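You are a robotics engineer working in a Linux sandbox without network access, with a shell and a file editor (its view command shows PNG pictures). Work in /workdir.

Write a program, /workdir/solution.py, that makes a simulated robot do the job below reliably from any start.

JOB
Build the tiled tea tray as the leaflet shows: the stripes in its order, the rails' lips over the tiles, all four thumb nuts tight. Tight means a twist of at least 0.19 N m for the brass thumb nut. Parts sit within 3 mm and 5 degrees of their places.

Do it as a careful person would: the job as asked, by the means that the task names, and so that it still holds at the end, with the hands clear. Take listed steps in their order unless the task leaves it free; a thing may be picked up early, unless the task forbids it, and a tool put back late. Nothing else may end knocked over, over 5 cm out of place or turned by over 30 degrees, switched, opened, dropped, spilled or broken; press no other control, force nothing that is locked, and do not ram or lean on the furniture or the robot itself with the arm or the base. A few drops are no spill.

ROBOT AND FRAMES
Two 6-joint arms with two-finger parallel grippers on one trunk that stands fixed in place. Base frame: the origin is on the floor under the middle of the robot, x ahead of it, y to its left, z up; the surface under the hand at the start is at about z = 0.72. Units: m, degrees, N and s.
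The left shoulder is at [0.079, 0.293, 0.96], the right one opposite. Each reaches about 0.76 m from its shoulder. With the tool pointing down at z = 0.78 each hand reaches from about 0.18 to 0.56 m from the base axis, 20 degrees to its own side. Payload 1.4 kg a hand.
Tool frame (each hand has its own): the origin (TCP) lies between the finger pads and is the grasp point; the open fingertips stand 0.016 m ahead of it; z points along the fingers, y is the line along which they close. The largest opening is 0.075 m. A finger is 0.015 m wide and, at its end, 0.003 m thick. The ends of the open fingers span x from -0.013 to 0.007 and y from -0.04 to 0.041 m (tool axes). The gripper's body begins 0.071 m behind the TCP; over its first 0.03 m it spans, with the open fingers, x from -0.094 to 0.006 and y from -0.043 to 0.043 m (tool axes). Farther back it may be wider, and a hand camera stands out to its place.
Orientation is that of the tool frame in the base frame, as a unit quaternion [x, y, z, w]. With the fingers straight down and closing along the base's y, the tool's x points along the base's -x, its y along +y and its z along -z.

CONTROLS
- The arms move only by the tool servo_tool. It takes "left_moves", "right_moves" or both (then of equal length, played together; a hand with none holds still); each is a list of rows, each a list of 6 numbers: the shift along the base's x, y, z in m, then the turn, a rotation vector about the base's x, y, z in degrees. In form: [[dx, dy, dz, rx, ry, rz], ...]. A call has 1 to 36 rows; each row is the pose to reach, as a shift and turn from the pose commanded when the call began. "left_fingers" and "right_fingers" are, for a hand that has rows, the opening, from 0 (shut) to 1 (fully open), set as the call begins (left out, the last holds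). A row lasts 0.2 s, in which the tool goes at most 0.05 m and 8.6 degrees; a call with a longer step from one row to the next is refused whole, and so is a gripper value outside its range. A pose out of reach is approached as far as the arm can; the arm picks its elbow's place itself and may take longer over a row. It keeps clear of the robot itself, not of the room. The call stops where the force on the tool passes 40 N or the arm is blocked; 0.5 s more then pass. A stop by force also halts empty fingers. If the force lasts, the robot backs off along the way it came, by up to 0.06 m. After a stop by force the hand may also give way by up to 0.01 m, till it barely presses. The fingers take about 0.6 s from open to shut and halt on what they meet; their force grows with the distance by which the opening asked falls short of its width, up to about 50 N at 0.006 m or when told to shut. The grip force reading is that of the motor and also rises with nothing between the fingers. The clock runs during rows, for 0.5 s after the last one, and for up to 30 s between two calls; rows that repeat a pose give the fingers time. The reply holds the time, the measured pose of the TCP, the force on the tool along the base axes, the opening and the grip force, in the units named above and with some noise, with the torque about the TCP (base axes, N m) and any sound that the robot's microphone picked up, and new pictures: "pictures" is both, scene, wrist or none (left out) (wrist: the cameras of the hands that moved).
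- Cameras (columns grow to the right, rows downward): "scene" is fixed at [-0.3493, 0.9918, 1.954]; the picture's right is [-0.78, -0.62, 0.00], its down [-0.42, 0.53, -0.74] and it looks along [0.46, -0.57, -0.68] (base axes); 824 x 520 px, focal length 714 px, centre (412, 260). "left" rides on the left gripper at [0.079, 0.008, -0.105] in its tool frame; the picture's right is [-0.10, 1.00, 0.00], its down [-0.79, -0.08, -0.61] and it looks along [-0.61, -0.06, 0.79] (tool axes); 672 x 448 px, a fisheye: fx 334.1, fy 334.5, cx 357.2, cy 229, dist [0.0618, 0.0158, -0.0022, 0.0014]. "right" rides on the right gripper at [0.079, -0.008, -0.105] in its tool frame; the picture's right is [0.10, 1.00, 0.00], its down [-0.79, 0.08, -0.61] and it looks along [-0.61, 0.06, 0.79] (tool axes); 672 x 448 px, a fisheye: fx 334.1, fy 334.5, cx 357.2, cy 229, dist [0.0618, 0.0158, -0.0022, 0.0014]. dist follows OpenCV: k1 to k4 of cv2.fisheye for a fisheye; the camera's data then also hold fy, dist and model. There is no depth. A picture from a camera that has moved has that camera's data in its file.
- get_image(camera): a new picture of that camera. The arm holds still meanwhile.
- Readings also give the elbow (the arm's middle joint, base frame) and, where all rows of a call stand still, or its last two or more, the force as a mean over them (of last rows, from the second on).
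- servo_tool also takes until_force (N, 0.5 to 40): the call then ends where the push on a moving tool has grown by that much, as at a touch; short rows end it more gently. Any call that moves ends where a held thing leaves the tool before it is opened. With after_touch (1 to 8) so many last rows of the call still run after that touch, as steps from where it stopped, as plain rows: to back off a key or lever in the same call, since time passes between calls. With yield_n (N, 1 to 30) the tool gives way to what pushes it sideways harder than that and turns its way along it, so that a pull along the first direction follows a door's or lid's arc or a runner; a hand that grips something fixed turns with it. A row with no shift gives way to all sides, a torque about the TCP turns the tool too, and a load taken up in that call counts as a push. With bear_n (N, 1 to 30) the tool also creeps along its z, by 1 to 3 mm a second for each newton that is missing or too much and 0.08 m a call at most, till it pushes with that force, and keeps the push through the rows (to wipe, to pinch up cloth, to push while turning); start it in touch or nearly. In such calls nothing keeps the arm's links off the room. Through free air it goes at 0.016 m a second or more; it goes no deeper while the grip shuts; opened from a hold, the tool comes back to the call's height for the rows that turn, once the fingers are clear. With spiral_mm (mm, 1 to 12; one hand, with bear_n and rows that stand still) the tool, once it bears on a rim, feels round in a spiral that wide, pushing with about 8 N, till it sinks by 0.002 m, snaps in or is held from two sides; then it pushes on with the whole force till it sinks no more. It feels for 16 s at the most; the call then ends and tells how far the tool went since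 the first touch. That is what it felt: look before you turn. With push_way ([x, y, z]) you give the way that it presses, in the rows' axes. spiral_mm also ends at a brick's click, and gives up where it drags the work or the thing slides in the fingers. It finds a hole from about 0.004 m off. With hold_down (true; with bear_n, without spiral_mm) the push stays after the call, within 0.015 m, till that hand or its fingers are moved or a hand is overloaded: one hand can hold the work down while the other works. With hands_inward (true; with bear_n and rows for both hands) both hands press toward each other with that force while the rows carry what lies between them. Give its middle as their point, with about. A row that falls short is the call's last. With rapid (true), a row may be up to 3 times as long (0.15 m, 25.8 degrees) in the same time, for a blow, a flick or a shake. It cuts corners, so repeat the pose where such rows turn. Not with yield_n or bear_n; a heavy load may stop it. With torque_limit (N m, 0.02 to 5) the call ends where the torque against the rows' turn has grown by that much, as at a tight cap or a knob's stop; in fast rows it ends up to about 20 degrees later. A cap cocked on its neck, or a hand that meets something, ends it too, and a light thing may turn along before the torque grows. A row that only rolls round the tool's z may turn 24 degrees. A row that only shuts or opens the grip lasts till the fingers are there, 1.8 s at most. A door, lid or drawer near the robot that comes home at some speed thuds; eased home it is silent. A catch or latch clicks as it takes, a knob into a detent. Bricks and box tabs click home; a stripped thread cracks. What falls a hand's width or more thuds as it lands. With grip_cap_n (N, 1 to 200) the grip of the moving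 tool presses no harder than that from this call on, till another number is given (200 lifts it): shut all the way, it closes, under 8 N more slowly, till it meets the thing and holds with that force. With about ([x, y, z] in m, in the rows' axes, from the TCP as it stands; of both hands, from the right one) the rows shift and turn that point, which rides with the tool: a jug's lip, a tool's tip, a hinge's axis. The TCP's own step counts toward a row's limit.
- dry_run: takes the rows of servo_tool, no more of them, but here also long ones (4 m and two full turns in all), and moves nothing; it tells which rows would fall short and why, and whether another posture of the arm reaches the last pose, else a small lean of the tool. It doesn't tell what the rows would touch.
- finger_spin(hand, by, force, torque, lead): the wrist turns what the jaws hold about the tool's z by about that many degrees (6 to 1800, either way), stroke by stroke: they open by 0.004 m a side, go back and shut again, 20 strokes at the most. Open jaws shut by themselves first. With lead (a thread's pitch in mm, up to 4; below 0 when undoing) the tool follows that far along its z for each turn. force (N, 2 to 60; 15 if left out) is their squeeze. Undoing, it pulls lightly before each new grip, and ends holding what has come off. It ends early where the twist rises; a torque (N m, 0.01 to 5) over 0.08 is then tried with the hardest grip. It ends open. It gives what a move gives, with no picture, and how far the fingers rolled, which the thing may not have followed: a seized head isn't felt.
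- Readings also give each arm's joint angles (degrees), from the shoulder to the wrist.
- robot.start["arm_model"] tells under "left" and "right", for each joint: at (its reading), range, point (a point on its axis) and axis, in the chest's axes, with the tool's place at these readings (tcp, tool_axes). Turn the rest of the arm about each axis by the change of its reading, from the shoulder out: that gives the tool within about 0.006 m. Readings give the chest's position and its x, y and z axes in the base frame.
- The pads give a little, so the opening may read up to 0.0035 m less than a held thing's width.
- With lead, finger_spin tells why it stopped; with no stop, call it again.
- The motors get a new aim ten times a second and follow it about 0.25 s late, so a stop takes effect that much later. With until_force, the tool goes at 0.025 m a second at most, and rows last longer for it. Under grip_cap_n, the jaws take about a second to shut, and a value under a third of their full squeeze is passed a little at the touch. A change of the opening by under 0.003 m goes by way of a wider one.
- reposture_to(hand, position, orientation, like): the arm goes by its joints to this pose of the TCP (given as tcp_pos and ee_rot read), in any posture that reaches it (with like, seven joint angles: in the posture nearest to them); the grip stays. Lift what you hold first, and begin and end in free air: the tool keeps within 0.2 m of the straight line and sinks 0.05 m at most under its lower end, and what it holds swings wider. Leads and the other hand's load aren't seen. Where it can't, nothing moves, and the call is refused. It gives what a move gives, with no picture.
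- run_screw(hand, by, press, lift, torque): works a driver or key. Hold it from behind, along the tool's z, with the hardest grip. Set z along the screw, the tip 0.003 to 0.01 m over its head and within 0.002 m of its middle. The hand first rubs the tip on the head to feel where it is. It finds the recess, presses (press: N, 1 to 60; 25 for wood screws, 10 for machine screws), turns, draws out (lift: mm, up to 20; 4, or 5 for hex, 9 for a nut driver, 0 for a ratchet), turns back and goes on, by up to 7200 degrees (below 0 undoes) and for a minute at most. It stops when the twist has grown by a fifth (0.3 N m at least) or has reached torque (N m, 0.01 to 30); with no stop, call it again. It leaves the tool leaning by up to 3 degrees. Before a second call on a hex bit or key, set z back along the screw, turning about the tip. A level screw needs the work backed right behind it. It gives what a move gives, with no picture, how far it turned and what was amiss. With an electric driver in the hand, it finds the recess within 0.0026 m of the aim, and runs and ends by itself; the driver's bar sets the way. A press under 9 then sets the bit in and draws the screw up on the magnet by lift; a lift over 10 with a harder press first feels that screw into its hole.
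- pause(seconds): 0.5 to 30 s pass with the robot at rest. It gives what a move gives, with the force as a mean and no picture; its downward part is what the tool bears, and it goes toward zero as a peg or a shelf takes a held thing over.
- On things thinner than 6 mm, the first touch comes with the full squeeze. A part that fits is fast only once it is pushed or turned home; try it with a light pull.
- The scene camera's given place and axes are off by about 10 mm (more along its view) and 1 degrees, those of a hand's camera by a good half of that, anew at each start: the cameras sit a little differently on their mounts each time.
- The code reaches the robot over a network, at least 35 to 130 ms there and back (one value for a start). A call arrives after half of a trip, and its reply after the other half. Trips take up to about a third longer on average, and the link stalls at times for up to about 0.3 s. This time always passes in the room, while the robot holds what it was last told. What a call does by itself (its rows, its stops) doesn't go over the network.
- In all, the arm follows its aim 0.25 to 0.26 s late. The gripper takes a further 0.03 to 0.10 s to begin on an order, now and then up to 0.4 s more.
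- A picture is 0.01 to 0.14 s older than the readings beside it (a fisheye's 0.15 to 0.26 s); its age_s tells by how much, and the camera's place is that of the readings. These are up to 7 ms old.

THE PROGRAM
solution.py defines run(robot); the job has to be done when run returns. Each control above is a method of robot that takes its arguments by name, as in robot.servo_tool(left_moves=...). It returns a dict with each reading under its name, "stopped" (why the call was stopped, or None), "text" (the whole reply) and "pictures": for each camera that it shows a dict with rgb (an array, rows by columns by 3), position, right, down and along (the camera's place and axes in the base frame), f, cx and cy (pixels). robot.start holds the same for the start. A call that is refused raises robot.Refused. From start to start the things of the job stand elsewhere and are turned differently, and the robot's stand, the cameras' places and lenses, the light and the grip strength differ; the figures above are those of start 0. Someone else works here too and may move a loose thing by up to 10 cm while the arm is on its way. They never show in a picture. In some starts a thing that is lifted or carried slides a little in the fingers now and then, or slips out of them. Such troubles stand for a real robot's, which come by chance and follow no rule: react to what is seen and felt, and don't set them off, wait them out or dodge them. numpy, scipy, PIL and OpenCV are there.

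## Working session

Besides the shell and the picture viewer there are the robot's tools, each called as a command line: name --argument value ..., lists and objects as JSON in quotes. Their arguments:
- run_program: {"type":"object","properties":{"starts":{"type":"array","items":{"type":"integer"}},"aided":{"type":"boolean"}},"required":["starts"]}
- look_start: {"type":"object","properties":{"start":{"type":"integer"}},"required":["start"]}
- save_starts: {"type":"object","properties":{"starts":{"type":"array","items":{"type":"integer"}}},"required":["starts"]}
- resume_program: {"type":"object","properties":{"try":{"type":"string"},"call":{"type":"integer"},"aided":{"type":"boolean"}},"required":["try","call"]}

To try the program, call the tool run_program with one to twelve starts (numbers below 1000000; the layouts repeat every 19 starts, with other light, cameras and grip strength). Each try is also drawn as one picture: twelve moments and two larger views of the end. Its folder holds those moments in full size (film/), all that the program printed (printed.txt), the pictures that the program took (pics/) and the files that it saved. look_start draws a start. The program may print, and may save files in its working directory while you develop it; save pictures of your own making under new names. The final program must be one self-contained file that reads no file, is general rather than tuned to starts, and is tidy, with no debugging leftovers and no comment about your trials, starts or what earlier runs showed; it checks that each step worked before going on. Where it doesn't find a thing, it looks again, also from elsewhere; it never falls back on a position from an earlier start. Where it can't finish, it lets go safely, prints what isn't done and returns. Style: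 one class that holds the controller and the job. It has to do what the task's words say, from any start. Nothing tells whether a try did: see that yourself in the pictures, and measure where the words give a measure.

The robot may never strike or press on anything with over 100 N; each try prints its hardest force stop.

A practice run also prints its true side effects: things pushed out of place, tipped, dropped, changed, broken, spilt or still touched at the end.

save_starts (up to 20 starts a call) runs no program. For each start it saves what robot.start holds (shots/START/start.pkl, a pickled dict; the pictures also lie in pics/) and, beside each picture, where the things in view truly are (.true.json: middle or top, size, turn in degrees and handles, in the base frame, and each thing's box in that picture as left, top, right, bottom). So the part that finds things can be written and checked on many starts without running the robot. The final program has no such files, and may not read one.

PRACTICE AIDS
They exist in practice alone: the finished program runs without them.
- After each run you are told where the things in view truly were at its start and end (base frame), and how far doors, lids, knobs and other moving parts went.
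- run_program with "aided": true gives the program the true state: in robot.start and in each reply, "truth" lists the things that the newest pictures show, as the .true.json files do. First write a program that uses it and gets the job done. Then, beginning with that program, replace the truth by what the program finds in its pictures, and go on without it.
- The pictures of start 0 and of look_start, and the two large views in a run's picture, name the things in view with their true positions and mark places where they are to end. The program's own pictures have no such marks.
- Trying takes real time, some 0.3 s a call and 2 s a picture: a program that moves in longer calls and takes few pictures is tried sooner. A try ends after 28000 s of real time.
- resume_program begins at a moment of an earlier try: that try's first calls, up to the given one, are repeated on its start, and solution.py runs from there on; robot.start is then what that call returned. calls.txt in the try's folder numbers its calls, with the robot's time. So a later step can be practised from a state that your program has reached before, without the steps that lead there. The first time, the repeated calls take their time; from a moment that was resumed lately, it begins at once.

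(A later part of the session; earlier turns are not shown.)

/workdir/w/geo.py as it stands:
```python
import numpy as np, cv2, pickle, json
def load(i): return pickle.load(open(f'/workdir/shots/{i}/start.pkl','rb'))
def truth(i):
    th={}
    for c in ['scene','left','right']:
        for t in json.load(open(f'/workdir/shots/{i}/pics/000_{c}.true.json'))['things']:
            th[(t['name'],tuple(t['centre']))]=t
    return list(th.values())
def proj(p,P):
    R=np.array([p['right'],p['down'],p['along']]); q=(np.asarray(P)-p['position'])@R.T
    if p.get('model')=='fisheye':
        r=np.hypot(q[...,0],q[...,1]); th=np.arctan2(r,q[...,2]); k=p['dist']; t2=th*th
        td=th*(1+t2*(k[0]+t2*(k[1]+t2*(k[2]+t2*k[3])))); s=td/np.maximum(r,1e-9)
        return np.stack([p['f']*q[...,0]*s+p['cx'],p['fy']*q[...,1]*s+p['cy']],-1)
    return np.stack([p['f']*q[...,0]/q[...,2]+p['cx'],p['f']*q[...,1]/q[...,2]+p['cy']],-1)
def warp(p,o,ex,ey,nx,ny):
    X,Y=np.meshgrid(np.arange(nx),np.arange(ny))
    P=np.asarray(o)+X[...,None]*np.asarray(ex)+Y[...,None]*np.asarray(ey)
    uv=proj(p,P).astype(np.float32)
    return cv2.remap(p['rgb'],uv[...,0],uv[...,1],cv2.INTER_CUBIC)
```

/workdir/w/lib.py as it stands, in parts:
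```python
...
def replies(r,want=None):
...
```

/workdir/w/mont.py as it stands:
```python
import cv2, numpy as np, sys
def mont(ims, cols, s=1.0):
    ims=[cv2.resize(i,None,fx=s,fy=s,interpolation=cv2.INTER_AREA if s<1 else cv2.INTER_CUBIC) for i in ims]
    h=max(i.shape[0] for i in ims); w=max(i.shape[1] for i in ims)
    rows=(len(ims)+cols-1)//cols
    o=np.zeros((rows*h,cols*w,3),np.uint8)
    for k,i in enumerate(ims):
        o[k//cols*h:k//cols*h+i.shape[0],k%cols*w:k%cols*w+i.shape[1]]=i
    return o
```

```bash
cd /workdir; for s in 60 64 65 66 70; do echo "== $s"; grep -E " NUT [0-9]" runs/012_start$s/log.txt | head -60 | awk '{gsub(/\]/,""); printf "%s ", $7}'; echo; done; sed -n '/NUT reference/,$p' runs/012_start60/log.txt | cut -c1-190 | head -60
```

```text
== 60
6.8 7.8 7.5 7.0 6.7 6.3 5.9 5.5 5.1 4.6 4.2 3.6 3.3 2.8 2.6 2.7 2.6 2.5 2.7 2.6 2.6 2.6 2.7 2.6 2.5 2.6 2.7 2.6 2.6 2.6 2.6 2.7 2.6 2.6 2.7 2.7 2.7 2.6 2.7 2.7 2.7 2.7 2.7 2.7 2.7 2.6 1.8 2.5 2.6 2.6 2.6 2.6 2.5 2.7 2.5 2.6 2.7 2.8 2.7 2.6 
== 64
6.9 7.4 7.0 6.5 6.1 5.7 5.3 4.7 4.3 3.8 3.3 2.9 2.5 2.1 1.9 1.9 1.8 1.9 1.8 1.8 1.8 1.9 1.8 1.9 1.9 1.9 2.0 1.9 1.9 1.8 1.8 0.9 1.8 1.7 1.7 1.8 1.8 1.8 1.9 1.7 1.5 1.7 1.6 1.5 1.6 1.6 1.7 1.5 1.6 1.6 1.6 1.6 1.6 1.6 1.8 1.8 1.7 1.7 1.8 1.7 
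== 65
7.3 8.0 7.7 7.3 6.9 6.5 5.9 5.6 5.0 4.6 4.2 3.6 3.2 2.9 2.6 2.7 2.6 2.7 2.6 2.7 2.7 2.6 2.7 2.6 2.7 2.6 2.6 2.6 2.7 2.6 2.6 2.6 2.5 2.5 2.4 2.4 2.5 2.5 2.3 2.4 2.4 2.6 2.5 2.4 2.5 2.4 1.6 2.3 2.5 2.5 2.5 2.6 2.6 2.6 2.4 2.4 2.6 2.6 2.5 2.6 
== 66
7.3 7.7 7.2 6.8 6.3 5.9 5.6 5.1 4.7 4.2 3.9 3.4 2.9 2.5 2.4 2.3 2.3 2.3 2.3 2.3 2.4 2.3 2.2 2.3 2.3 2.4 2.3 2.3 2.3 2.3 2.3 2.3 2.3 2.3 2.2 2.2 2.2 2.3 2.2 2.3 2.2 2.3 2.3 2.2 2.3 2.2 2.1 2.3 2.3 2.3 2.3 2.3 2.3 2.3 2.3 2.3 2.3 2.3 2.3 2.4 
== 70
7.0 7.7 7.3 7.0 6.5 6.1 5.6 5.2 4.8 4.4 3.9 3.4 3.0 2.5 2.3 2.3 2.2 2.2 2.3 2.3 2.3 2.2 2.2 2.3 2.2 2.3 2.3 2.3 2.3 2.3 2.3 2.4 2.2 2.3 2.3 2.3 2.2 2.2 2.3 2.3 2.3 2.3 2.3 2.4 2.3 2.2 1.8 2.3 2.3 2.3 2.2 2.2 2.3 2.3 2.4 2.3 2.4 2.3 2.3 2.4 
 167  502.5 NUT reference 0.69 [-2.1 0.6 0.7 -0.2 0.2 0.0]
 168  503.9    . l [510.0 206.2 792.4 -13.0] lag [-0.7 -0.8 -0.2 -0.0 -0.0 0.0] F [-9.1 1.1 -0.3] Mz 0.04 G 58 gap 24.9    
 169  505.4    . l [509.6 202.1 792.9 -12.7] lag [0.1 0.1 -0.4 -0.1 -0.2 -0.1] F [-1.2 0.1 -1.1] Mz 0.02 G 58 gap 24.9   PIC 
 169  505.4 firm [0.6 2.6 -0.7 0.0 -0.1 0.3] fix [0.4 0.8 -1.1 -0.1 0.1 0.4] share 0.62 held 0.57 [0.0 0.6 18.4] [-0.9 -0.9 75.0]
 169  505.4 line_up [2.6 -0.8 -1.0 -0.2 0.2 0.2]
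 170  506.8    . l [508.8 199.3 793.7 -12.9] lag [-0.2 -0.5 -0.4 -0.0 -0.4 -0.0] F [-0.7 0.1 0.0] Mz -0.03 G 58 gap 24.9   PIC 
 170  506.8 firm [0.1 0.3 0.3 0.0 0.1 -0.1] fix [0.5 1.1 -0.8 -0.1 0.2 0.3] share 0.65 held 0.58 [0.0 0.6 18.4] [-0.7 -0.7 75.0]
 170  506.8 line_up [0.3 0.0 0.1 -0.2 -0.2 0.0]
 171  509.4    . l [508.6 198.7 782.7 -13.0] lag [-0.3 -0.3 1.0 0.1 -0.0 -0.1] F [6.7 1.6 1.0] Mz 0.01 G 58 gap 24.7   PIC 
 171  509.4 firm [-0.5 0.3 -0.4 -0.1 -0.1 0.1] fix [-0.0 1.5 -1.1 -0.2 0.1 0.4] share 0.64 held 0.56 [0.2 0.7 18.4] [-0.5 -0.5 75.0]
 171  509.4 PECK nut aim [0.0 -0.0 0.4] at [-0.0 0.6 -7.3 -0.1 -0.3 0.4] ends [-7.3] [ True]
 172  511.3    . l [508.8 199.2 782.7 -13.0] lag [-0.1 0.2 1.0 0.1 -0.0 -0.1] F [-0.1 0.4 -0.2] Mz 0.01 G 0 gap 36.8    
 172  511.3 STROKE left 15 17
 173  514.1    . l [505.6 200.3 798.9 -12.8] lag [-1.1 0.9 -0.4 0.2 0.2 -0.2] F [-1.5 0.0 1.1] Mz 0.00 G 0 gap 36.8   PIC 
 173  514.1 look [-0.6 -2.0 -0.0 0.1 0.3 -0.3] fix [-0.6 -0.5 -1.2 -0.1 0.3 0.1] share 0.68
 173  514.1 NUT 0.80 [0.3 0.2 6.8]
 174  515.6    . l [507.4 201.3 785.2 -12.4] lag [0.1 -0.1 0.8 0.1 0.2 -0.2] F [-0.5 -0.2 2.2] Mz 0.01 G 0 gap 36.8    
 175  518.1    . l [509.9 197.9 784.6 67.7] lag [0.8 -0.3 -0.0 -0.1 -0.2 0.1] F [-1.5 0.1 2.2] Mz 0.03 G 0 gap 33.8   PIC 
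 175  518.1 look [0.3 1.4 0.8 0.3 0.1 0.3] fix [-0.3 0.8 -0.4 0.2 0.4 0.4] share 0.68
 175  518.1 NUT 0.75 [0.1 0.5 7.8]
 176  523.1    . l [509.7 202.1 783.8 -92.1] lag [0.2 -0.3 0.5 0.3 -0.1 0.3] F [-4.8 0.5 0.1] Mz -0.01 G 13 gap 24.6    
 177  526.7    . l [509.4 196.6 785.9 67.2] lag [0.6 -0.3 1.0 0.0 -0.1 -0.2] F [-1.6 1.3 2.2] Mz 0.00 G 0 gap 33.9   PIC 
 177  526.7 look [-0.0 0.4 -0.1 0.0 -0.1 0.1] fix [-0.3 1.2 -0.5 0.2 0.4 0.5] share 0.69
 177  526.7 NUT 0.76 [0.1 0.5 7.5]
 178  532.2    . l [509.6 202.8 783.1 -92.3] lag [0.1 0.8 -0.0 0.6 -0.2 0.3] F [-4.5 0.9 -0.1] Mz 0.00 G 9 gap 25.3    
 179  535.9    . l [509.6 195.5 784.9 67.2] lag [0.8 -1.0 0.2 -0.3 -0.2 -0.1] F [5.1 -1.2 -1.5] Mz 0.03 G 0 gap 33.2   PIC 
 179  535.9 look [-0.5 -0.9 0.1 0.1 0.1 -0.2] fix [-0.8 0.3 -0.4 0.3 0.5 0.3] share 0.69
 179  535.9 NUT 0.68 [0.2 0.5 7.0]
 180  541.0    . l [510.0 204.4 782.9 -92.0] lag [-0.0 1.5 0.4 0.6 -0.0 0.4] F [-4.3 1.0 -0.1] Mz 0.01 G 9 gap 25.2    
 181  544.5    . l [509.7 197.1 783.9 67.5] lag [0.4 -0.2 -0.2 -0.1 -0.1 -0.0] F [-2.3 1.5 0.1] Mz 0.04 G 0 gap 33.6   PIC 
 181  544.5 look [0.1 0.6 -0.2 0.0 -0.1 0.1] fix [-0.7 1.0 -0.7 0.4 0.4 0.4] share 0.70
 181  544.5 NUT 0.77 [0.2 0.6 6.7]
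 182  549.4    . l [509.8 202.8 783.0 -92.2] lag [-0.1 0.5 -1.0 0.3 -0.2 0.3] F [-4.2 -0.4 0.1] Mz 0.02 G 16 gap 24.6    
 183  552.6    . l [509.7 196.0 783.4 67.4] lag [0.5 -0.7 -0.6 -0.1 -0.3 -0.1] F [-2.3 0.8 0.5] Mz -0.04 G 0 gap 33.7   PIC 
 183  552.6 look [0.1 0.7 0.8 -0.1 0.1 -0.1] fix [-0.6 1.6 0.1 0.3 0.5 0.3] share 0.71
 183  552.6 NUT 0.78 [0.1 0.6 6.3]
 184  557.3    . l [510.1 202.6 782.6 -92.3] lag [0.3 1.0 -0.2 0.5 -0.1 0.1] F [-3.4 0.4 0.6] Mz 0.02 G 14 gap 24.8    
 185  561.0    . l [509.2 195.5 783.5 67.6] lag [0.1 -0.5 0.7 -0.2 -0.1 0.1] F [2.8 -1.0 -0.2] Mz -0.05 G 0 gap 33.3   PIC 
 185  561.0 look [-0.1 -0.4 -0.2 0.1 -0.1 -0.1] fix [-0.7 1.2 -0.1 0.4 0.4 0.2] share 0.70
 185  561.0 NUT 0.74 [0.1 0.5 5.9]
 186  564.9    . l [510.1 203.3 782.2 -92.2] lag [0.2 1.3 -0.4 0.4 -0.5 0.1] F [-5.0 0.2 0.8] Mz 0.08 G 7 gap 25.6    
 187  568.5    . l [508.7 195.6 782.0 67.3] lag [-0.5 -0.8 -0.7 -0.3 0.1 -0.3] F [-3.5 0.9 0.3] Mz 0.01 G 0 gap 33.5   PIC 
 187  568.5 look [-0.2 0.5 -0.0 -0.1 -0.1 0.4] fix [-0.9 1.7 -0.1 0.3 0.4 0.6] share 0.69
 187  568.5 NUT 0.73 [0.1 0.5 5.5]
 188  575.8    . l [510.3 202.9 781.5 -92.1] lag [0.2 1.4 -0.7 0.6 -0.1 0.5] F [-1.7 0.9 0.0] Mz 0.02 G 10 gap 24.5    
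 189  579.3    . l [509.4 194.7 782.7 66.8] lag [0.0 -1.2 0.5 -0.2 0.1 -0.4] F [-5.1 1.2 -1.5] Mz -0.05 G 0 gap 34.1   PIC 
 189  579.3 look [-0.1 -0.1 -0.5 0.0 0.0 0.1] fix [-1.0 1.7 -0.6 0.3 0.4 0.7] share 0.70
 189  579.3 NUT 0.76 [0.1 0.5 5.1]
 190  585.0    . l [510.5 203.3 781.4 -92.2] lag [0.2 1.8 -0.9 0.7 -0.2 0.5] F [1.4 0.2 0.1] Mz 0.00 G 14 gap 25.3    
 191  588.2    . l [509.2 195.4 782.6 66.9] lag [-0.3 -0.6 0.3 -0.1 -0.2 -0.2] F [-6.9 2.4 0.5] Mz -0.06 G 0 gap 34.1   PIC 
 191  588.2 look [0.0 0.1 0.7 0.1 -0.0 -0.1] fix [-1.0 1.8 0.2 0.4 0.4 0.5] share 0.71
 191  588.2 NUT 0.77 [0.2 0.5 4.6]
 192  593.8    . l [510.6 203.3 781.7 -92.1] lag [0.4 1.9 0.7 0.5 -0.2 0.4] F [-3.3 0.6 -0.2] Mz 0.03 G 14 gap 24.9    
 193  597.1    . l [509.7 194.5 782.2 67.4] lag [0.2 -1.4 1.1 -0.1 -0.1 0.1] F [-2.6 1.1 1.3] Mz -0.01 G 0 gap 33.1   PIC 
 193  597.1 look [-0.5 -0.3 -0.6 -0.2 0.0 0.1] fix [-1.5 1.5 -0.4 0.3 0.4 0.6] share 0.68
 193  597.1 NUT 0.76 [0.1 0.5 4.2]
 194  601.3    . l [510.9 203.8 780.9 -92.4] lag [0.2 2.1 -0.3 0.7 -0.1 0.3] F [-4.4 0.7 0.1] Mz 0.03 G 15 gap 24.8    
 195  604.4    . l [510.9 195.0 781.8 66.8] lag [0.9 -1.1 0.5 -0.2 -0.1 -0.4] F [-2.5 1.0 0.7] Mz 0.01 G 0 gap 33.9   PIC 
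 195  604.4 look [0.1 -0.3 0.0 0.0 0.0 0.0] fix [-1.4 1.2 -0.4 0.3 0.4 0.6] share 0.72
 195  604.4 NUT 0.74 [0.2 0.4 3.6]
```

```bash
cd /workdir; awk '$1>=198 && $1<=216' runs/012_start60/log.txt | grep -v " look " | cut -c1-200; cat w/v.py; python w/v.py 012_start60 175 215 -s 1 -c 2
```

```text
 198  618.0    . l [511.1 203.0 779.1 -92.5] lag [0.1 1.4 -1.0 0.5 -0.1 0.1] F [-2.6 1.0 0.2] Mz 0.00 G 16 gap 25.4    
 199  621.1    . l [510.5 195.2 780.9 67.3] lag [0.3 -0.8 0.7 -0.1 -0.1 0.1] F [-5.2 1.3 0.6] Mz -0.01 G 0 gap 33.3   PIC 
 199  621.1 NUT 0.75 [0.1 0.4 2.8]
 200  625.8    . l [511.4 202.2 780.2 -91.8] lag [0.4 0.4 0.6 0.1 0.0 0.8] F [0.9 0.5 1.5] Mz 0.10 G 8 gap 25.3    
 201  629.1    . l [511.2 195.8 779.7 67.1] lag [0.9 -0.4 0.0 -0.4 -0.1 -0.1] F [2.4 -0.6 -0.3] Mz -0.04 G 0 gap 33.3   PIC 
 201  629.1 NUT 0.78 [0.1 0.4 2.6]
 202  634.9    . l [511.8 201.7 780.5 -91.5] lag [0.5 -0.2 0.8 0.1 0.1 0.8] F [-3.8 1.4 -0.2] Mz 0.10 G 11 gap 25.3    
 203  638.6    . l [510.1 195.6 779.9 67.1] lag [-0.4 -0.8 0.2 -0.2 -0.1 -0.3] F [-5.0 1.5 0.1] Mz -0.04 G 0 gap 33.2   PIC 
 203  638.6 board slid [3.6 -2.2 0.0 -0.0 -0.0 -0.8]
 203  638.6 NUT 0.74 [0.1 0.5 2.7]
 204  642.4    . l [506.6 198.4 778.8 7.8] lag [0.0 0.0 0.0 0.0 0.0 0.0] F [-0.9 1.0 -0.1] Mz -0.16 G 11 gap 25.5 stopped in row 8 (left hand): the torque grew by the amount asked; the commanded pose 
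 205  644.7    . l [511.9 194.9 781.6 67.3] lag [0.5 -0.9 1.2 -0.4 -0.1 0.3] F [-3.6 1.3 0.2] Mz -0.03 G 0 gap 33.5   PIC 
 205  644.7 NUT 0.69 [0.1 0.4 2.6]
 206  648.8    . l [511.9 201.2 780.9 -91.6] lag [0.5 -0.1 0.9 0.6 0.3 1.0] F [-0.4 -0.1 0.0] Mz 0.09 G 11 gap 25.5    
 207  652.0    . l [512.1 194.7 781.8 67.2] lag [1.4 -1.1 1.7 -0.4 0.3 0.1] F [-3.8 0.0 0.4] Mz -0.01 G 0 gap 33.5   PIC 
 207  652.0 NUT 0.69 [0.1 0.4 2.5]
 208  656.7    . l [512.1 202.3 780.0 -91.7] lag [0.6 0.8 0.6 0.4 0.3 1.1] F [-8.9 0.5 -0.2] Mz 0.11 G 11 gap 25.6    
 209  660.4    . l [510.9 194.8 781.2 67.2] lag [0.1 -1.1 1.7 -0.3 -0.2 0.4] F [-0.6 0.3 0.5] Mz 0.01 G 0 gap 33.4   PIC 
 209  660.4 NUT 0.72 [0.1 0.5 2.7]
 210  664.5    . l [512.8 202.1 780.9 -92.0] lag [1.2 0.9 1.2 0.6 -0.2 1.1] F [8.1 -1.0 0.4] Mz 0.20 G 12 gap 25.4    
 211  668.2    . l [512.0 194.4 781.1 67.3] lag [1.1 -1.2 1.4 -0.4 -0.2 0.5] F [0.6 0.7 0.6] Mz -0.04 G 0 gap 33.4   PIC 
 211  668.2 NUT 0.75 [0.1 0.5 2.6]
 212  672.2    . l [513.0 201.3 780.7 -92.0] lag [0.5 0.4 1.0 0.5 -0.1 1.2] F [-5.0 0.4 0.3] Mz 0.08 G 11 gap 25.0    
 213  675.9    . l [513.0 194.0 780.5 67.0] lag [1.3 -1.3 0.8 -0.5 -0.1 0.4] F [-3.4 1.1 0.2] Mz -0.02 G 0 gap 33.3   PIC 
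 213  675.9 NUT 0.75 [0.1 0.4 2.6]
 214  680.1    . l [514.0 201.3 779.8 -91.8] lag [0.8 0.5 0.7 0.5 0.0 1.3] F [-5.0 1.3 0.0] Mz 0.13 G 12 gap 25.4    
 215  683.7    . l [512.4 195.0 780.4 67.0] lag [-0.0 -0.3 1.2 -0.4 0.1 0.3] F [-4.5 1.2 1.2] Mz 0.01 G 0 gap 33.4   PIC 
 215  683.7 NUT 0.79 [0.1 0.5 2.6]
 216  688.2    . l [514.2 201.8 780.1 -92.4] lag [0.2 1.0 0.3 0.6 -0.4 1.1] F [-4.0 0.7 0.4] Mz 0.13 G 11 gap 25.3    
"python w/v.py run call[:x0,y0,w,h] ... [-s scale] [-n]  -> w/a.png"
from lib import *
def looks(run):
    out={}; f=open(rundir(run)+'/looks.pkl','rb')
    while True:
        try: r=pickle.load(f); out[r[0]]=r
        except EOFError: return out
def look_view(run,n,R=None,L=None):
    R=R or replies(run,[n]); L=L or looks(run)
    _,side,pose,wood,tool,gap,things=L[n]
    view=make_view(R[n][2]['pictures'][side],pose,wood); mask_hand(view,tool,gap)
    return view,[make_part(k,c,p) for k,c,p in things],tool
if __name__=='__main__':
    a=sys.argv[1:]; scale=1.4; plain='-n' in a; cols=2
    if plain: a.remove('-n')
    if '-s' in a: i=a.index('-s'); scale=float(a[i+1]); del a[i:i+2]
    if '-c' in a: i=a.index('-c'); cols=int(a[i+1]); del a[i:i+2]
    ims=[]; run=None
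    for c in a:
        if 'start' in c: run=c; continue
        n=int(c.split(':')[0]); R=replies(run,[n]); L=looks(run) if os.path.exists(rundir(run)+'/looks.pkl') else {}
        if n in L:
            view,parts,tool=look_view(run,n,R,L); im=draw(view,[] if plain else parts,scale,mask=False,gain=120)
        else: im=cv2.resize(list(R[n][2]['pictures'].values())[0]['rgb'][...,::-1],None,fx=scale,fy=scale,interpolation=cv2.INTER_CUBIC)
        if ':' in c:
            x,y,w,h=[int(int(v)*scale) for v in c.split(':')[1].split(',')]; im=im[y:y+h,x:x+w]
        im=np.ascontiguousarray(im); cv2.putText(im,str(n),(5,20),0,.7,(255,0,255),2); ims.append(im)
    cv2.imwrite('w/a.png',mont(ims,min(cols,len(ims))))
```

View /workdir/w/a.png

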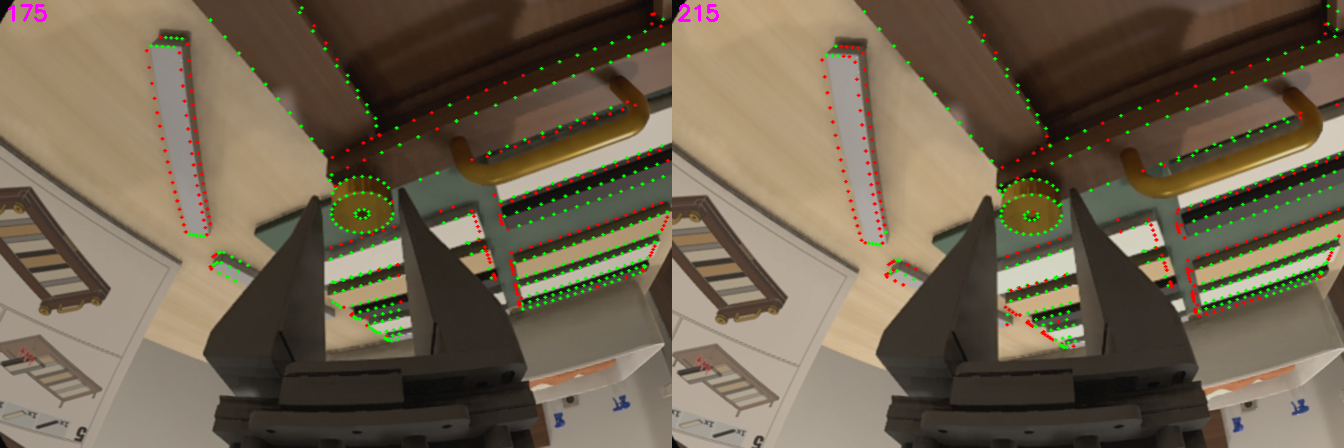

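```bash
cd /workdir; python w/v.py 012_start60 175:300,140,130,110 215:300,140,130,110 012_start64 254:300,140,130,110  012_start70 232:300,140,130,110 -s 5 -c 2 -n; ls runs/012_start60 runs/012_start60/film | head -40
```

```text
runs/012_start60:
calls.txt
film
film.png
log.txt
looks.pkl
pics
printed.txt
replies.pkl
solution.py
st

runs/012_start60/film:
00_0s.png
01_59s.png
02_107s.png
03_230s.png
04_368s.png
05_576s.png
06_802s.png
07_1112s.png
08_1379s.png
09_1696s.png
10_1985s.png
11_2336s.png
```

View /workdir/w/a.png

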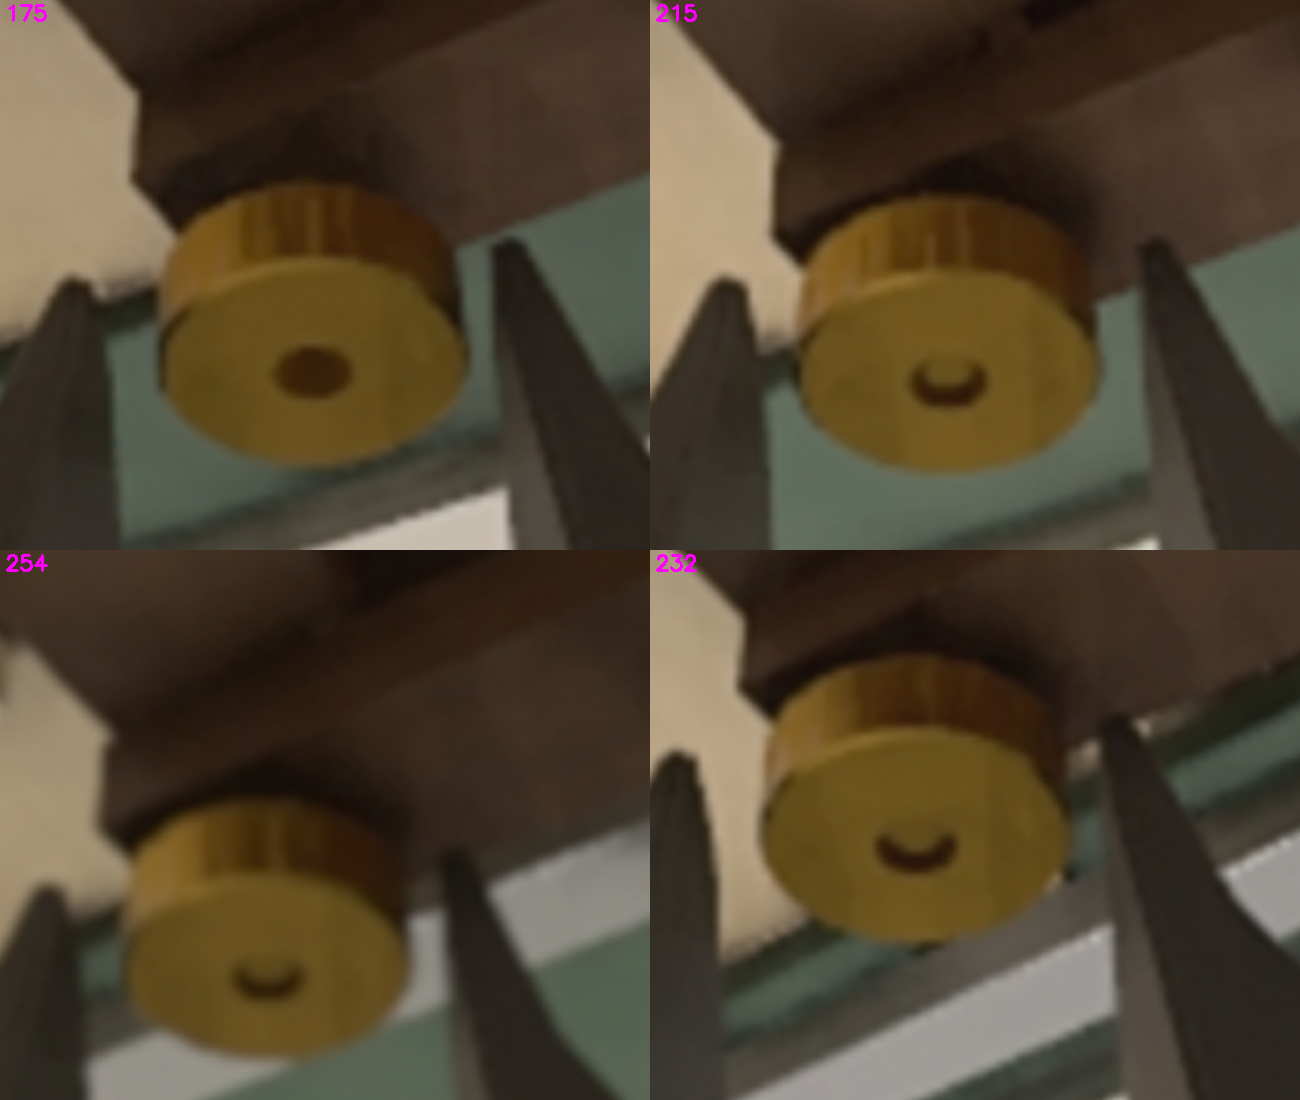

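```bash
cd /workdir; for s in 63 67 71 73 75; do echo "== $s"; grep -E "TROUBLE|TILE|PUSH|slid|stopped" runs/012_start$s/log.txt | cut -c1-130 | head -24; grep -c INSPECT runs/012_start$s/log.txt; done
```

```text
== 63
  40  161.2 TILE 0 merit 0.90 [0.2 -0.5 0.0 0.0 0.0 -0.3]
  54  184.5 TILE 1 merit 0.89 [-0.9 -1.8 0.0 0.0 0.0 1.0]
  72  218.0 TILE 2 merit 0.88 [-0.0 0.5 0.0 0.0 0.0 -0.1]
  87  244.3 TILE 3 merit 0.78 [-0.2 -1.2 0.0 0.0 0.0 0.2]
 100  267.8 TILE 4 merit 0.89 [0.2 -0.9 0.0 0.0 0.0 0.2]
 114  293.6 TILE 5 merit 0.72 [-0.2 -1.9 0.0 0.0 0.0 0.8]
 132  338.5 TILE 6 merit 0.90 [0.6 -3.2 0.0 0.0 0.0 0.1]
 151  384.1 TILE 7 merit 0.90 [-0.4 -3.7 0.0 0.0 0.0 0.8]
 169  428.9 TILE 8 merit 0.87 [-0.2 -1.2 0.0 0.0 0.0 -0.0]
 182  454.4 TILE 9 merit 0.86 [0.1 -1.3 0.0 0.0 0.0 0.1]
 188  467.1    . l [492.5 245.8 810.8 -5.4] lag [0.0 0.0 0.0 0.0 0.0 0.0] F [5.9 -1.4 -0.6] Mz 0.05 G 31 gap 0.2 stopped in row 8 
 188  467.1 TROUBLE the left hand was stopped
 198  486.5    . l [447.1 363.6 762.3 -4.0] lag [-0.0 0.0 -0.0 0.0 0.0 0.0] F [0.2 0.2 1.0] Mz 0.02 G 35 gap 0.0 stopped in row 2 
 198  486.5 TROUBLE the left hand was stopped
 215  520.3 TILE 10 merit 0.89 [-0.0 -0.3 0.0 0.0 0.0 -0.0]
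 231  547.7 board slid [4.4 -0.9 0.0 -0.0 -0.0 0.2]
 231  547.7 TILE 11 merit 0.78 [-2.0 -2.0 0.0 0.0 0.0 0.3]
 234  561.7 board slid [-4.7 2.1 0.0 -0.0 0.0 -0.0]
 234  561.7 PUSH tile-black right [309.2 -143.9 742.8] [1.0 -0.0 -0.0] 3.00 cost 0.00
 248  610.6 PUSH tile-black right [308.4 -143.1 742.0] [1.0 -0.0 -0.0] 3.00 cost 0.00
 260  651.9 PUSH tile-black right [308.5 -143.0 742.0] [1.0 -0.0 -0.0] 3.00 cost 0.00
 272  693.1 PUSH tile-black right [308.6 -143.2 742.4] [1.0 -0.0 -0.0] 3.00 cost 0.00
 284  733.1 PUSH tile-black right [308.5 -143.1 742.2] [1.0 -0.0 -0.0] 3.00 cost 0.00
 290  745.4 TROUBLE a tile does not lie flat
246
== 67
  34  155.0    . l [451.0 217.7 815.0 -0.2] lag [0.0 -0.0 0.0 0.0 0.0 0.0] F [4.9 -1.1 -1.2] Mz -0.01 G 26 gap 0.0 stopped in row 
  34  155.0 TROUBLE the left hand was stopped
  49  187.8 TILE 0 merit 0.93 [-0.5 0.4 0.0 0.0 0.0 0.0]
  60  212.5    . l [471.6 32.4 749.7 0.2] lag [-0.0 0.0 -0.0 0.0 0.0 0.0] F [4.8 -1.6 -3.4] Mz 0.02 G 54 gap 15.2 stopped in row 2
  60  212.5 TROUBLE the left hand was stopped
  66  227.7 board slid [2.5 -4.1 0.0 -0.0 0.0 0.2]
  75  250.1 board slid [-0.7 4.1 0.0 0.0 -0.0 -0.3]
  80  258.2 TILE 1 merit 0.88 [-0.6 -0.3 0.0 0.0 0.0 0.1]
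  96  290.3 TILE 2 merit 0.84 [1.3 -1.0 0.0 0.0 0.0 -0.2]
 109  315.4 TILE 3 merit 0.73 [-0.1 -0.4 0.0 0.0 0.0 -0.0]
 121  338.4 TILE 4 merit 0.85 [0.2 -0.4 0.0 0.0 0.0 0.1]
 131  358.4 TILE 5 merit 0.75 [0.0 0.1 0.0 0.0 0.0 0.1]
 144  383.5 TILE 6 merit 0.89 [0.1 -3.0 0.0 0.0 0.0 0.3]
 164  432.6 TILE 7 merit 0.88 [-0.9 0.1 0.0 0.0 0.0 -0.1]
 179  461.1 TILE 8 merit 0.84 [-1.0 -0.5 0.0 0.0 0.0 -0.1]
 204  518.8 TILE 9 merit 0.91 [0.3 -0.4 0.0 0.0 0.0 0.2]
 227  578.0 TILE 10 merit 0.93 [0.6 0.2 0.0 0.0 0.0 0.1]
 236  604.7    . l [565.4 191.4 819.3 -4.6] lag [0.0 0.0 0.0 0.0 0.0 0.0] F [12.6 -4.3 -0.8] Mz 0.04 G 40 gap 0.0 stopped in row 7
 236  604.7 TROUBLE the left hand was stopped
 261  669.5 TILE 11 merit 0.80 [0.8 0.8 0.0 0.0 0.0 0.1]
 267  697.8 PUSH tile-white left [546.6 42.6 742.8] [-1.0 -0.0 -0.0] 3.00 cost 0.92
 274  717.8 PUSH tile-white left [472.7 103.2 743.9] [0.0 -1.0 -0.0] 3.00 cost 0.00
 285  752.1 PUSH tile-white left [546.5 42.6 742.8] [-1.0 -0.0 -0.0] 3.00 cost 0.92
 292  771.7 PUSH tile-white left [472.7 103.0 742.7] [0.0 -1.0 -0.0] 3.00 cost 0.00
241
== 71
  37  157.0 TILE 0 merit 0.89 [0.3 -0.2 0.0 0.0 0.0 0.1]
  49  177.8 TILE 1 merit 0.88 [-0.8 -0.3 0.0 0.0 0.0 0.1]
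  60  199.5 TILE 2 merit 0.93 [0.2 -0.1 0.0 0.0 0.0 0.3]
  72  223.1 TILE 3 merit 0.76 [-0.5 0.2 0.0 0.0 0.0 0.2]
  83  244.7 TILE 4 merit 0.91 [-0.2 -0.5 0.0 0.0 0.0 0.3]
  96  267.7 TILE 5 merit 0.74 [-0.9 0.2 0.0 0.0 0.0 0.4]
 109  290.0 TILE 6 merit 0.91 [0.3 0.0 0.0 0.0 0.0 0.4]
 121  312.5 TILE 7 merit 0.85 [0.7 -0.6 0.0 0.0 0.0 0.0]
 132  334.4 TILE 8 merit 0.88 [-0.6 -0.3 0.0 0.0 0.0 -0.3]
 155  390.0 TILE 9 merit 0.84 [0.0 -0.5 0.0 0.0 0.0 -0.2]
 168  418.5 TILE 10 merit 0.88 [0.5 -0.1 0.0 0.0 0.0 -0.2]
 193  475.8 TILE 11 merit 0.75 [0.2 -0.5 0.0 0.0 0.0 -0.3]
 199  503.6 PUSH tile-white right [398.2 -113.6 742.7] [1.0 0.0 -0.0] 3.00 cost 0.00
 211  544.4 PUSH tile-white right [398.3 -113.7 742.8] [1.0 0.0 -0.0] 3.00 cost 0.00
 223  584.5 PUSH tile-white right [399.2 -113.4 742.1] [1.0 -0.0 -0.0] 3.00 cost 0.00
48
== 73
  40  165.6 TILE 0 merit 0.89 [0.1 0.3 0.0 0.0 0.0 -0.0]
  55  191.0 TILE 1 merit 0.83 [0.1 -3.2 0.0 0.0 0.0 1.2]
  58  205.8 board slid [-0.8 4.1 0.0 0.0 -0.0 -0.2]
  72  235.1 TILE 2 merit 0.79 [0.2 -0.2 0.0 0.0 0.0 0.2]
  86  262.2 TILE 3 merit 0.70 [-0.4 1.0 0.0 0.0 0.0 -0.0]
 103  291.3 TILE 4 merit 0.86 [0.3 1.2 0.0 0.0 0.0 0.3]
 114  312.9 TILE 5 merit 0.57 [0.7 -1.2 0.0 0.0 0.0 0.0]
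 117  327.4 PUSH tile-black right [538.5 -107.0 742.5] [-1.0 0.0 -0.0] 3.00 cost 0.56
 141  381.0 TILE 6 merit 0.87 [-0.1 0.2 0.0 0.0 0.0 -0.2]
 166  439.8 TILE 7 merit 0.81 [-0.4 -0.5 0.0 0.0 0.0 0.5]
 190  499.8 TILE 8 merit 0.86 [0.6 -0.2 0.0 0.0 0.0 -0.2]
 197  524.1    . l [538.5 -46.1 821.3 -43.3] lag [-0.0 0.0 0.0 0.0 0.0 0.0] F [-8.0 7.0 -0.1] Mz 0.01 G 43 gap 0.1 stopped in row 
 197  524.1 TROUBLE the left hand was stopped
 226  605.1 TILE 9 merit 0.88 [-0.6 1.4 0.0 0.0 0.0 0.7]
 252  668.5 TILE 10 merit 0.88 [0.7 -0.6 0.0 0.0 0.0 0.1]
 278  733.4 TILE 11 merit 0.63 [-0.8 0.6 0.0 0.0 0.0 0.0]
15
== 75
  39  159.7 TILE 0 merit 0.90 [0.6 -0.4 0.0 0.0 0.0 -0.1]
  52  181.4 TILE 1 merit 0.77 [0.2 -0.4 0.0 0.0 0.0 0.6]
  63  200.8 TILE 2 merit 0.91 [0.1 -0.5 0.0 0.0 0.0 0.0]
  74  223.6 TILE 3 merit 0.74 [0.1 0.3 0.0 0.0 0.0 0.1]
  87  246.9 TILE 4 merit 0.86 [0.5 0.2 0.0 0.0 0.0 -0.1]
  98  267.5 TILE 5 merit 0.71 [-0.4 -0.7 0.0 0.0 0.0 0.2]
 111  290.6 TILE 6 merit 0.90 [0.3 0.7 0.0 0.0 0.0 -0.0]
 125  317.1 TILE 7 merit 0.88 [-1.3 -0.3 0.0 0.0 0.0 0.2]
 138  341.1 TILE 8 merit 0.90 [0.0 -0.2 0.0 0.0 0.0 0.2]
 150  363.1 TILE 9 merit 0.89 [0.2 -1.2 0.0 0.0 0.0 1.1]
 175  420.2 TILE 10 merit 0.91 [0.2 -1.3 0.0 0.0 0.0 0.3]
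 190  451.1 TILE 11 merit 0.74 [2.4 -2.7 0.0 0.0 0.0 0.3]
 193  465.3 PUSH tile-black right [312.0 -134.6 743.9] [1.0 0.0 -0.0] 3.00 cost 0.00
 201  485.7 PUSH tile-black right [311.5 -134.4 743.5] [1.0 0.0 -0.0] 3.00 cost 0.00
 209  505.8 PUSH tile-black right [311.4 -134.4 743.3] [1.0 0.0 -0.0] 3.00 cost 0.00
 217  525.7 PUSH tile-black right [311.6 -134.3 743.4] [1.0 0.0 -0.0] 3.00 cost 0.00
 223  536.5 TROUBLE a tile does not lie flat
 227  548.7 PUSH tile-black right [311.5 -134.3 743.1] [1.0 0.0 -0.0] 3.00 cost 0.00
 235  568.6 PUSH tile-black right [311.2 -134.4 743.4] [1.0 0.0 -0.0] 3.00 cost 0.00
 243  588.9 PUSH tile-black right [311.2 -134.4 743.4] [1.0 0.0 -0.0] 3.00 cost 0.00
 251  608.9 PUSH tile-black right [381.4 -138.9 741.9] [-0.0 1.0 -0.0] 3.00 cost 0.00
 257  620.7 TROUBLE a tile does not lie flat
 261  630.5 PUSH tile-black right [380.1 -137.9 742.0] [-0.0 1.0 -0.0] 3.00 cost 0.00
22
```

```bash
cd /workdir; cat > w/l.sh <<'EOF'
# l.sh RUN from to
awk -v a=$2 -v b=$3 '$1>=a && $1<=b' /workdir/runs/$1/log.txt | sed -E 's/^ *([0-9]+) +[0-9.]+ +/\1 /; s/-0\.0/0/g; s/0\.0/0/g; s/ +/ /g' | cut -c1-${4:-175}
EOF
bash w/l.sh 012_start63 118 132; echo; bash w/l.sh 012_start73 45 55
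```

```text
118 . r [257.0 -470.3 947.7 -39.9] lag [0.2 0.9 -0.3 -0.3 -0.2 -0.1] F [-0.2 1.0 0.5] Mz 04 G 41 gap 0 
119 . l [469.2 245.6 775.2 -4.7] lag [-0.9 1.7 0.6 0.1 0 -0.1] F [-0.4 -0.3 1.0] Mz 01 G 0 gap 41.0 PIC 
119 look [-0.1 -0.8 -0.3 -0.1 0.3 -0.2] fix [-0.1 -0.8 -0.3 -0.1 0.3 -0.2] share 0.86 focus 0.89 [506.1 234.5 728.0 -0.7] tilt 00
120 . l [469.3 245.1 748.5 -4.8] lag [-0.6 0.3 -0.4 0 -0.2 -0.3] F [0.1 -0.5 0.7] Mz 00 G 0 gap 41.0 
121 . l [469.2 244.9 748.5 -4.8] lag [-0.7 0.1 -0.4 0 -0.2 -0.3] F [-0.2 -0.2 1.7] Mz 00 G 53 gap 29.4 
121 gripped tile-white gap 29.40 of 300
122 . l [469.2 244.9 761.5 -4.8] lag [-0.4 -0.1 -2.0 0 0 0] F [3.8 -1.0 -2.9] Mz 02 G 53 gap 29.4 
123 . l [359.0 -17.4 774.6 -4.9] lag [2.5 2.0 -0.7 0 -0.1 -0.4] F [-2.3 2.0 -0.2] Mz 01 G 53 gap 29.4 PIC 
123 look [0.2 0.4 0.2 0.1 0.2 -0.1] fix [0.2 0.4 0.2 0.1 0.2 -0.1] share 0.75 held 0.79 [-20.9 0 21.0] [0 -0.4 0.1]
124 . l [357.5 -18.5 759.8 -4.9] lag [1.7 1.4 0.7 0 -0.1 -0.5] F [1.0 0.4 2.1] Mz 02 G 53 gap 29.4 PIC 
124 look [1.2 1.2 0.2 -0.1 0 0.2] fix [1.4 1.7 0.4 0 0.2 0.2] share 0.75 held 0.86 [-21.0 0.1 21.1] [0 -0.3 0.1]
124 line_up [0.5 -2.8 0.9 0 -0.2 -0.3]
125 . l [358.2 -17.1 759.4 -4.6] lag [2.8 0.6 1.0 -0.2 -0.5 -0.4] F [3.2 -3.7 2.9] Mz 00 G 53 gap 29.4 PIC 
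125 firm [-0.9 -1.3 0.1 0 0 -0.3] fix [0.4 0.4 0.5 0 0.2 -0.1] share 0.76 held 0.86 [-21.0 0.1 21.2] [0 -0.2 0.1]
125 line_up [0.6 -2.8 0.8 -0.3 -0.5 -0.2]
126 . l [357.8 -16.7 759.1 -4.4] lag [2.7 -1.1 1.1 -0.2 -0.6 -0.3] F [-3.6 3.0 4.6] Mz 02 G 53 gap 29.4 PIC 
126 firm [0.5 -0.7 0.4 -0.1 -0.2 0.1] fix [0.9 -0.3 0.9 -0.1 0 -0.1] share 0.76 held 0.85 [-21.0 0.1 21.2] [0 -0.2 0.1]
126 line_up [0.6 -2.9 0.7 -0.1 -0.4 0.1]
127 . l [358.1 -16.0 759.3 -4.3] lag [3.4 -2.7 1.7 -0.6 -0.7 -0.1] F [-3.1 1.7 4.4] Mz 00 G 53 gap 29.4 PIC 
127 firm [-0.4 -0.7 0 0 0.1 0] fix [0.5 -1.0 0.9 -0.1 0.1 -0.1] share 0.77 held 0.86 [-21.0 0.1 21.1] [0 -0.2 0.1]
127 line_up [0.4 -2.9 0.9 -0.4 -0.1 0.1]
128 . l [358.2 -15.6 759.2 -4.2] lag [3.8 -4.6 2.3 -1.3 -0.7 0.1] F [0.8 -2.6 4.3] Mz 02 G 53 gap 29.4 PIC 
128 firm [-0.2 -0.3 -0.1 0 0.1 0] fix [0.3 -1.2 0.8 -0.1 0.2 -0.1] share 0.76 held 0.85 [-21.0 0.1 21.2] [0 -0.2 0.1]
128 line_up [0.3 -2.9 0.7 -0.8 0 0.2]
129 . l [357.9 -15.4 759.1 -4.3] lag [3.7 -6.5 2.8 -1.8 -0.8 0.2] F [3.0 -4.0 5.4] Mz 00 G 53 gap 29.4 PIC 
129 firm [0.3 -0.1 0.1 -0.1 0.1 0.1] fix [0.5 -1.4 0.9 -0.2 0.3 0] share 0.76 held 0.85 [-21.0 0.1 21.1] [0 -0.3 0.1]
129 line_up [0.3 -2.8 0.8 -0.8 0.1 0.2]
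130 . l [357.7 -15.1 758.9 -4.4] lag [3.8 -8.2 3.2 -2.1 -0.7 0.2] F [3.5 -3.1 6.4] Mz 08 G 53 gap 29.4 PIC 
130 firm [0.2 -0.4 0.1 -0.1 0 0] fix [0.7 -1.8 1.0 -0.3 0.3 0] share 0.75 held 0.85 [-21.0 0.1 21.2] [0 -0.2 0.1]
131 . l [357.9 -16.5 759.0 -4.5] lag [4.0 -9.6 3.3 -2.7 -0.7 0.2] F [1.4 -1.4 6.9] Mz 04 G 0 gap 36.0 
132 . l [359.2 -16.4 783.4 -4.3] lag [0.9 0.3 -1.5 -0.1 0.4 0.2] F [0.3 0 -0.7] Mz 02 G 0 gap 36.2 PIC 
132 look [-0.7 2.6 -1.4 0.2 -0.2 -0.1] fix [0.2 1.0 -0.4 -0.1 0.1 -0.1] share 0.78 focus 0.90 [385.0 -34.4 730 -0.7] tilt 00
132 TILE 6 merit 0.90 [0.6 -3.2 0 0 0 0.1]

45 . l [411.5 176.8 762.8 0.5] lag [-0.1 -0.7 -1.4 0.1 0.1 -0.1] F [-0.3 -0.6 -2.4] Mz 00 G 56 gap 14.9 
46 . l [455.4 -17.8 776.3 0.8] lag [0 -1.0 1.1 -0.1 -0.2 -0.3] F [-4.3 2.1 0.5] Mz 00 G 56 gap 14.9 PIC 
46 look [0.1 -0.1 -0.2 0 0 -0.2] fix [0.1 -0.1 -0.2 0 0 -0.2] share 0.69 held 0.78 [-21.7 0.1 21.7] [0 -8.4 -0.4]
47 . l [454.7 -17.0 761.1 0.8] lag [-0.6 -0.2 1.7 0 -0.2 -0.1] F [-3.0 2.7 0.8] Mz 02 G 56 gap 14.9 PIC 
47 look [0 -0.3 -0.1 0 0 0] fix [0.1 -0.4 -0.4 0 -0.1 -0.2] share 0.70 held 0.86 [-21.9 0.1 22.0] [0 -8.2 -0.4]
47 line_up [-2.9 -2.5 1.2 0 -0.4 -0.1]
48 . l [457.6 -15.9 759.5 0.9] lag [-0.2 -1.0 1.1 0.1 -0.2 0] F [-4.9 3.1 0.2] Mz 03 G 56 gap 14.9 PIC 
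48 firm [-0.2 -0.4 0 0 -0.1 -0.1] fix [-0.1 -0.8 -0.3 0 -0.1 -0.3] share 0.69 held 0.86 [-21.9 0.1 22.0] [0 -8.3 -0.3]
48 line_up [-0.3 -1.8 -0.2 0.1 -0.1 -0.1]
49 . l [458.3 -15.5 759.3 0.9] lag [0.2 -2.1 0.7 -0.1 -0.2 -0.1] F [2.3 -3.8 -0.1] Mz 01 G 56 gap 14.9 PIC 
49 firm [-0.3 -0.3 -0.3 0.1 0 0.1] fix [-0.5 -1.1 -0.6 0.1 -0.2 -0.2] share 0.68 held 0.87 [-21.7 0.1 21.7] [0 -8.4 -0.3]
49 line_up [-0.1 -1.7 -0.5 0 0.1 0]
50 . l [458.4 -15.1 759.2 1.1] lag [0.2 -3.1 0.2 -0.4 -0.1 0] F [1.5 -2.1 -0.2] Mz 05 G 57 gap 14.9 PIC 
50 firm [-0.1 -0.2 0 0 0 -0.1] fix [-0.6 -1.3 -0.6 0.1 -0.2 -0.2] share 0.68 held 0.87 [-21.8 0.1 21.9] [0 -8.3 -0.3]
50 line_up [0 -1.7 -0.7 -0.4 0 0]
51 . l [458.6 -14.8 759.4 1.1] lag [0.3 -4.0 -0.2 -0.9 -0.1 0] F [4.7 -5.2 -1.7] Mz 00 G 56 gap 14.9 PIC 
51 firm [-0.2 -0.2 0 -0.1 0 0] fix [-0.7 -1.6 -0.6 0 -0.1 -0.2] share 0.68 held 0.86 [-21.9 0.1 22.0] [0 -8.2 -0.3]
51 line_up [0.1 -1.8 -0.5 -0.6 -0.1 0]
52 . l [458.5 -14.1 761.0 1.2] lag [0.2 -4.6 1.0 -1.1 0 0.2] F [-5.2 1.8 -0.4] Mz 03 G 56 gap 14.9 PIC 
52 firm [0.3 -0.1 0.4 -0.1 0 -0.1] fix [-0.5 -1.7 -0.2 -0.2 -0.2 -0.3] share 0.69 held 0.87 [-21.9 0.2 22.0] [0 -8.2 -0.3]
52 line_up [0.1 -1.2 1.4 -0.6 0.1 0.1]
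53 . l [458.0 -14.3 759.4 0.9] lag [-0.1 -5.6 0.5 -1.5 0 0.1] F [-5.0 2.3 -0.7] Mz 01 G 56 gap 14.9 PIC 
53 firm [0.3 -0.3 0.1 0 0 0.1] fix [-0.2 -2.0 -0.1 -0.1 -0.2 -0.1] share 0.67 held 0.85 [-21.8 0.1 21.9] [0 -8.2 -0.3]
54 . l [458.7 -11.2 759.8 1.0] lag [0.6 -2.5 0.9 -0.7 -0.3 0.2] F [8.6 -7.2 -0.2] Mz 01 G 0 gap 22.0 
55 . l [459.2 -11.4 784.0 1.0] lag [0.2 -0.5 -1.8 0.1 0.2 0] F [1.6 -0.5 -1.1] Mz 01 G 0 gap 21.9 PIC 
55 look [-0.6 -0.9 -0.9 0.1 0.2 0.2] fix [-0.8 -2.8 -1.0 0 0 0] share 0.71 focus 0.83 [470.9 -18.3 730 0.3] tilt 00
55 TILE 1 merit 0.83 [0.1 -3.2 0 0 0 1.2]
```

```bash
cd /workdir; cat > /tmp/a.py <<'EOF'
import sys; sys.path.insert(0,'/workdir/w')
from lib import *
R=replies('012_start73',[])
print(R[51][2]['truth'][:2])
for n in range(44,59):
    T=R[n][2].get('truth')
    if not T: continue
    print(n,[(t['name'][:12],t['centre'],t['yaw']) for t in T if abs(t['centre'][1]+.05)<.09 and t['centre'][0]<.55])
EOF
python /tmp/a.py; python w/v.py 012_start73 47:200,20,330,330 51:200,20,330,330 55:200,20,330,330 -s 2 -c 3
```

```text
[{'name': 'walnut base board', 'centre': [0.476, -0.108, 0.746], 'size': [0.33, 0.188, 0.052], 'yaw': -90.0, 'tilt': 0, 'foot_top_z': [0.72, 0.772]}, {'name': 'wide white tile', 'centre': [0.588, 0.141, 0.733], 'size': [0.03, 0.14, 0.01], 'yaw': -90.0, 'tilt': 0, 'foot_top_z': [0.728, 0.738]}]
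44 [('walnut base ', [0.476, -0.108, 0.746], -90.0), ('wide white t', [0.476, 0.017, 0.735], -90.0)]
45 [('walnut base ', [0.476, -0.108, 0.746], -90.0), ('wide white t', [0.476, 0.017, 0.735], -90.0)]
46 [('walnut base ', [0.476, -0.108, 0.746], -90.0), ('narrow grey ', [0.475, -0.01, 0.757], -90.0), ('wide white t', [0.476, 0.017, 0.735], -90.0)]
47 [('walnut base ', [0.476, -0.108, 0.746], -90.0), ('narrow grey ', [0.474, -0.009, 0.742], -90.0), ('wide white t', [0.476, 0.017, 0.735], -90.0)]
48 [('walnut base ', [0.476, -0.108, 0.746], -90.0), ('narrow grey ', [0.477, -0.008, 0.74], -90.0), ('wide white t', [0.476, 0.017, 0.735], -90.0)]
49 [('walnut base ', [0.476, -0.108, 0.746], -90.0), ('narrow grey ', [0.477, -0.008, 0.74], -90.0), ('wide white t', [0.476, 0.017, 0.735], -90.0)]
50 [('walnut base ', [0.476, -0.108, 0.746], -90.0), ('narrow grey ', [0.477, -0.008, 0.74], -89.0), ('wide white t', [0.476, 0.017, 0.735], -90.0)]
51 [('walnut base ', [0.476, -0.108, 0.746], -90.0), ('narrow grey ', [0.477, -0.008, 0.74], -89.0), ('wide white t', [0.476, 0.017, 0.735], -90.0)]
52 [('walnut base ', [0.476, -0.108, 0.746], -90.0), ('narrow grey ', [0.477, -0.007, 0.742], -89.0), ('wide white t', [0.476, 0.018, 0.736], -90.0)]
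53 [('walnut base ', [0.476, -0.108, 0.746], -90.0), ('narrow grey ', [0.477, -0.008, 0.74], -90.0), ('wide white t', [0.476, 0.017, 0.735], -90.0)]
54 [('walnut base ', [0.477, -0.106, 0.746], -90.0), ('narrow grey ', [0.477, -0.007, 0.735], -88.0), ('wide white t', [0.477, 0.02, 0.735], -90.0)]
55 [('walnut base ', [0.477, -0.106, 0.746], -90.0), ('narrow grey ', [0.477, -0.007, 0.735], -88.0), ('wide white t', [0.477, 0.02, 0.735], -90.0)]
56 [('walnut base ', [0.477, -0.106, 0.746], -90.0), ('narrow grey ', [0.477, -0.007, 0.735], -88.0), ('wide white t', [0.477, 0.02, 0.735], -90.0)]
57 [('walnut base ', [0.477, -0.106, 0.746], -90.0), ('narrow grey ', [0.477, -0.007, 0.735], -88.0), ('wide white t', [0.477, 0.02, 0.735], -90.0)]
58 [('walnut base ', [0.477, -0.106, 0.746], -90.0), ('narrow grey ', [0.477, -0.007, 0.735], -88.0), ('wide white t', [0.477, 0.02, 0.735], -90.0)]
```

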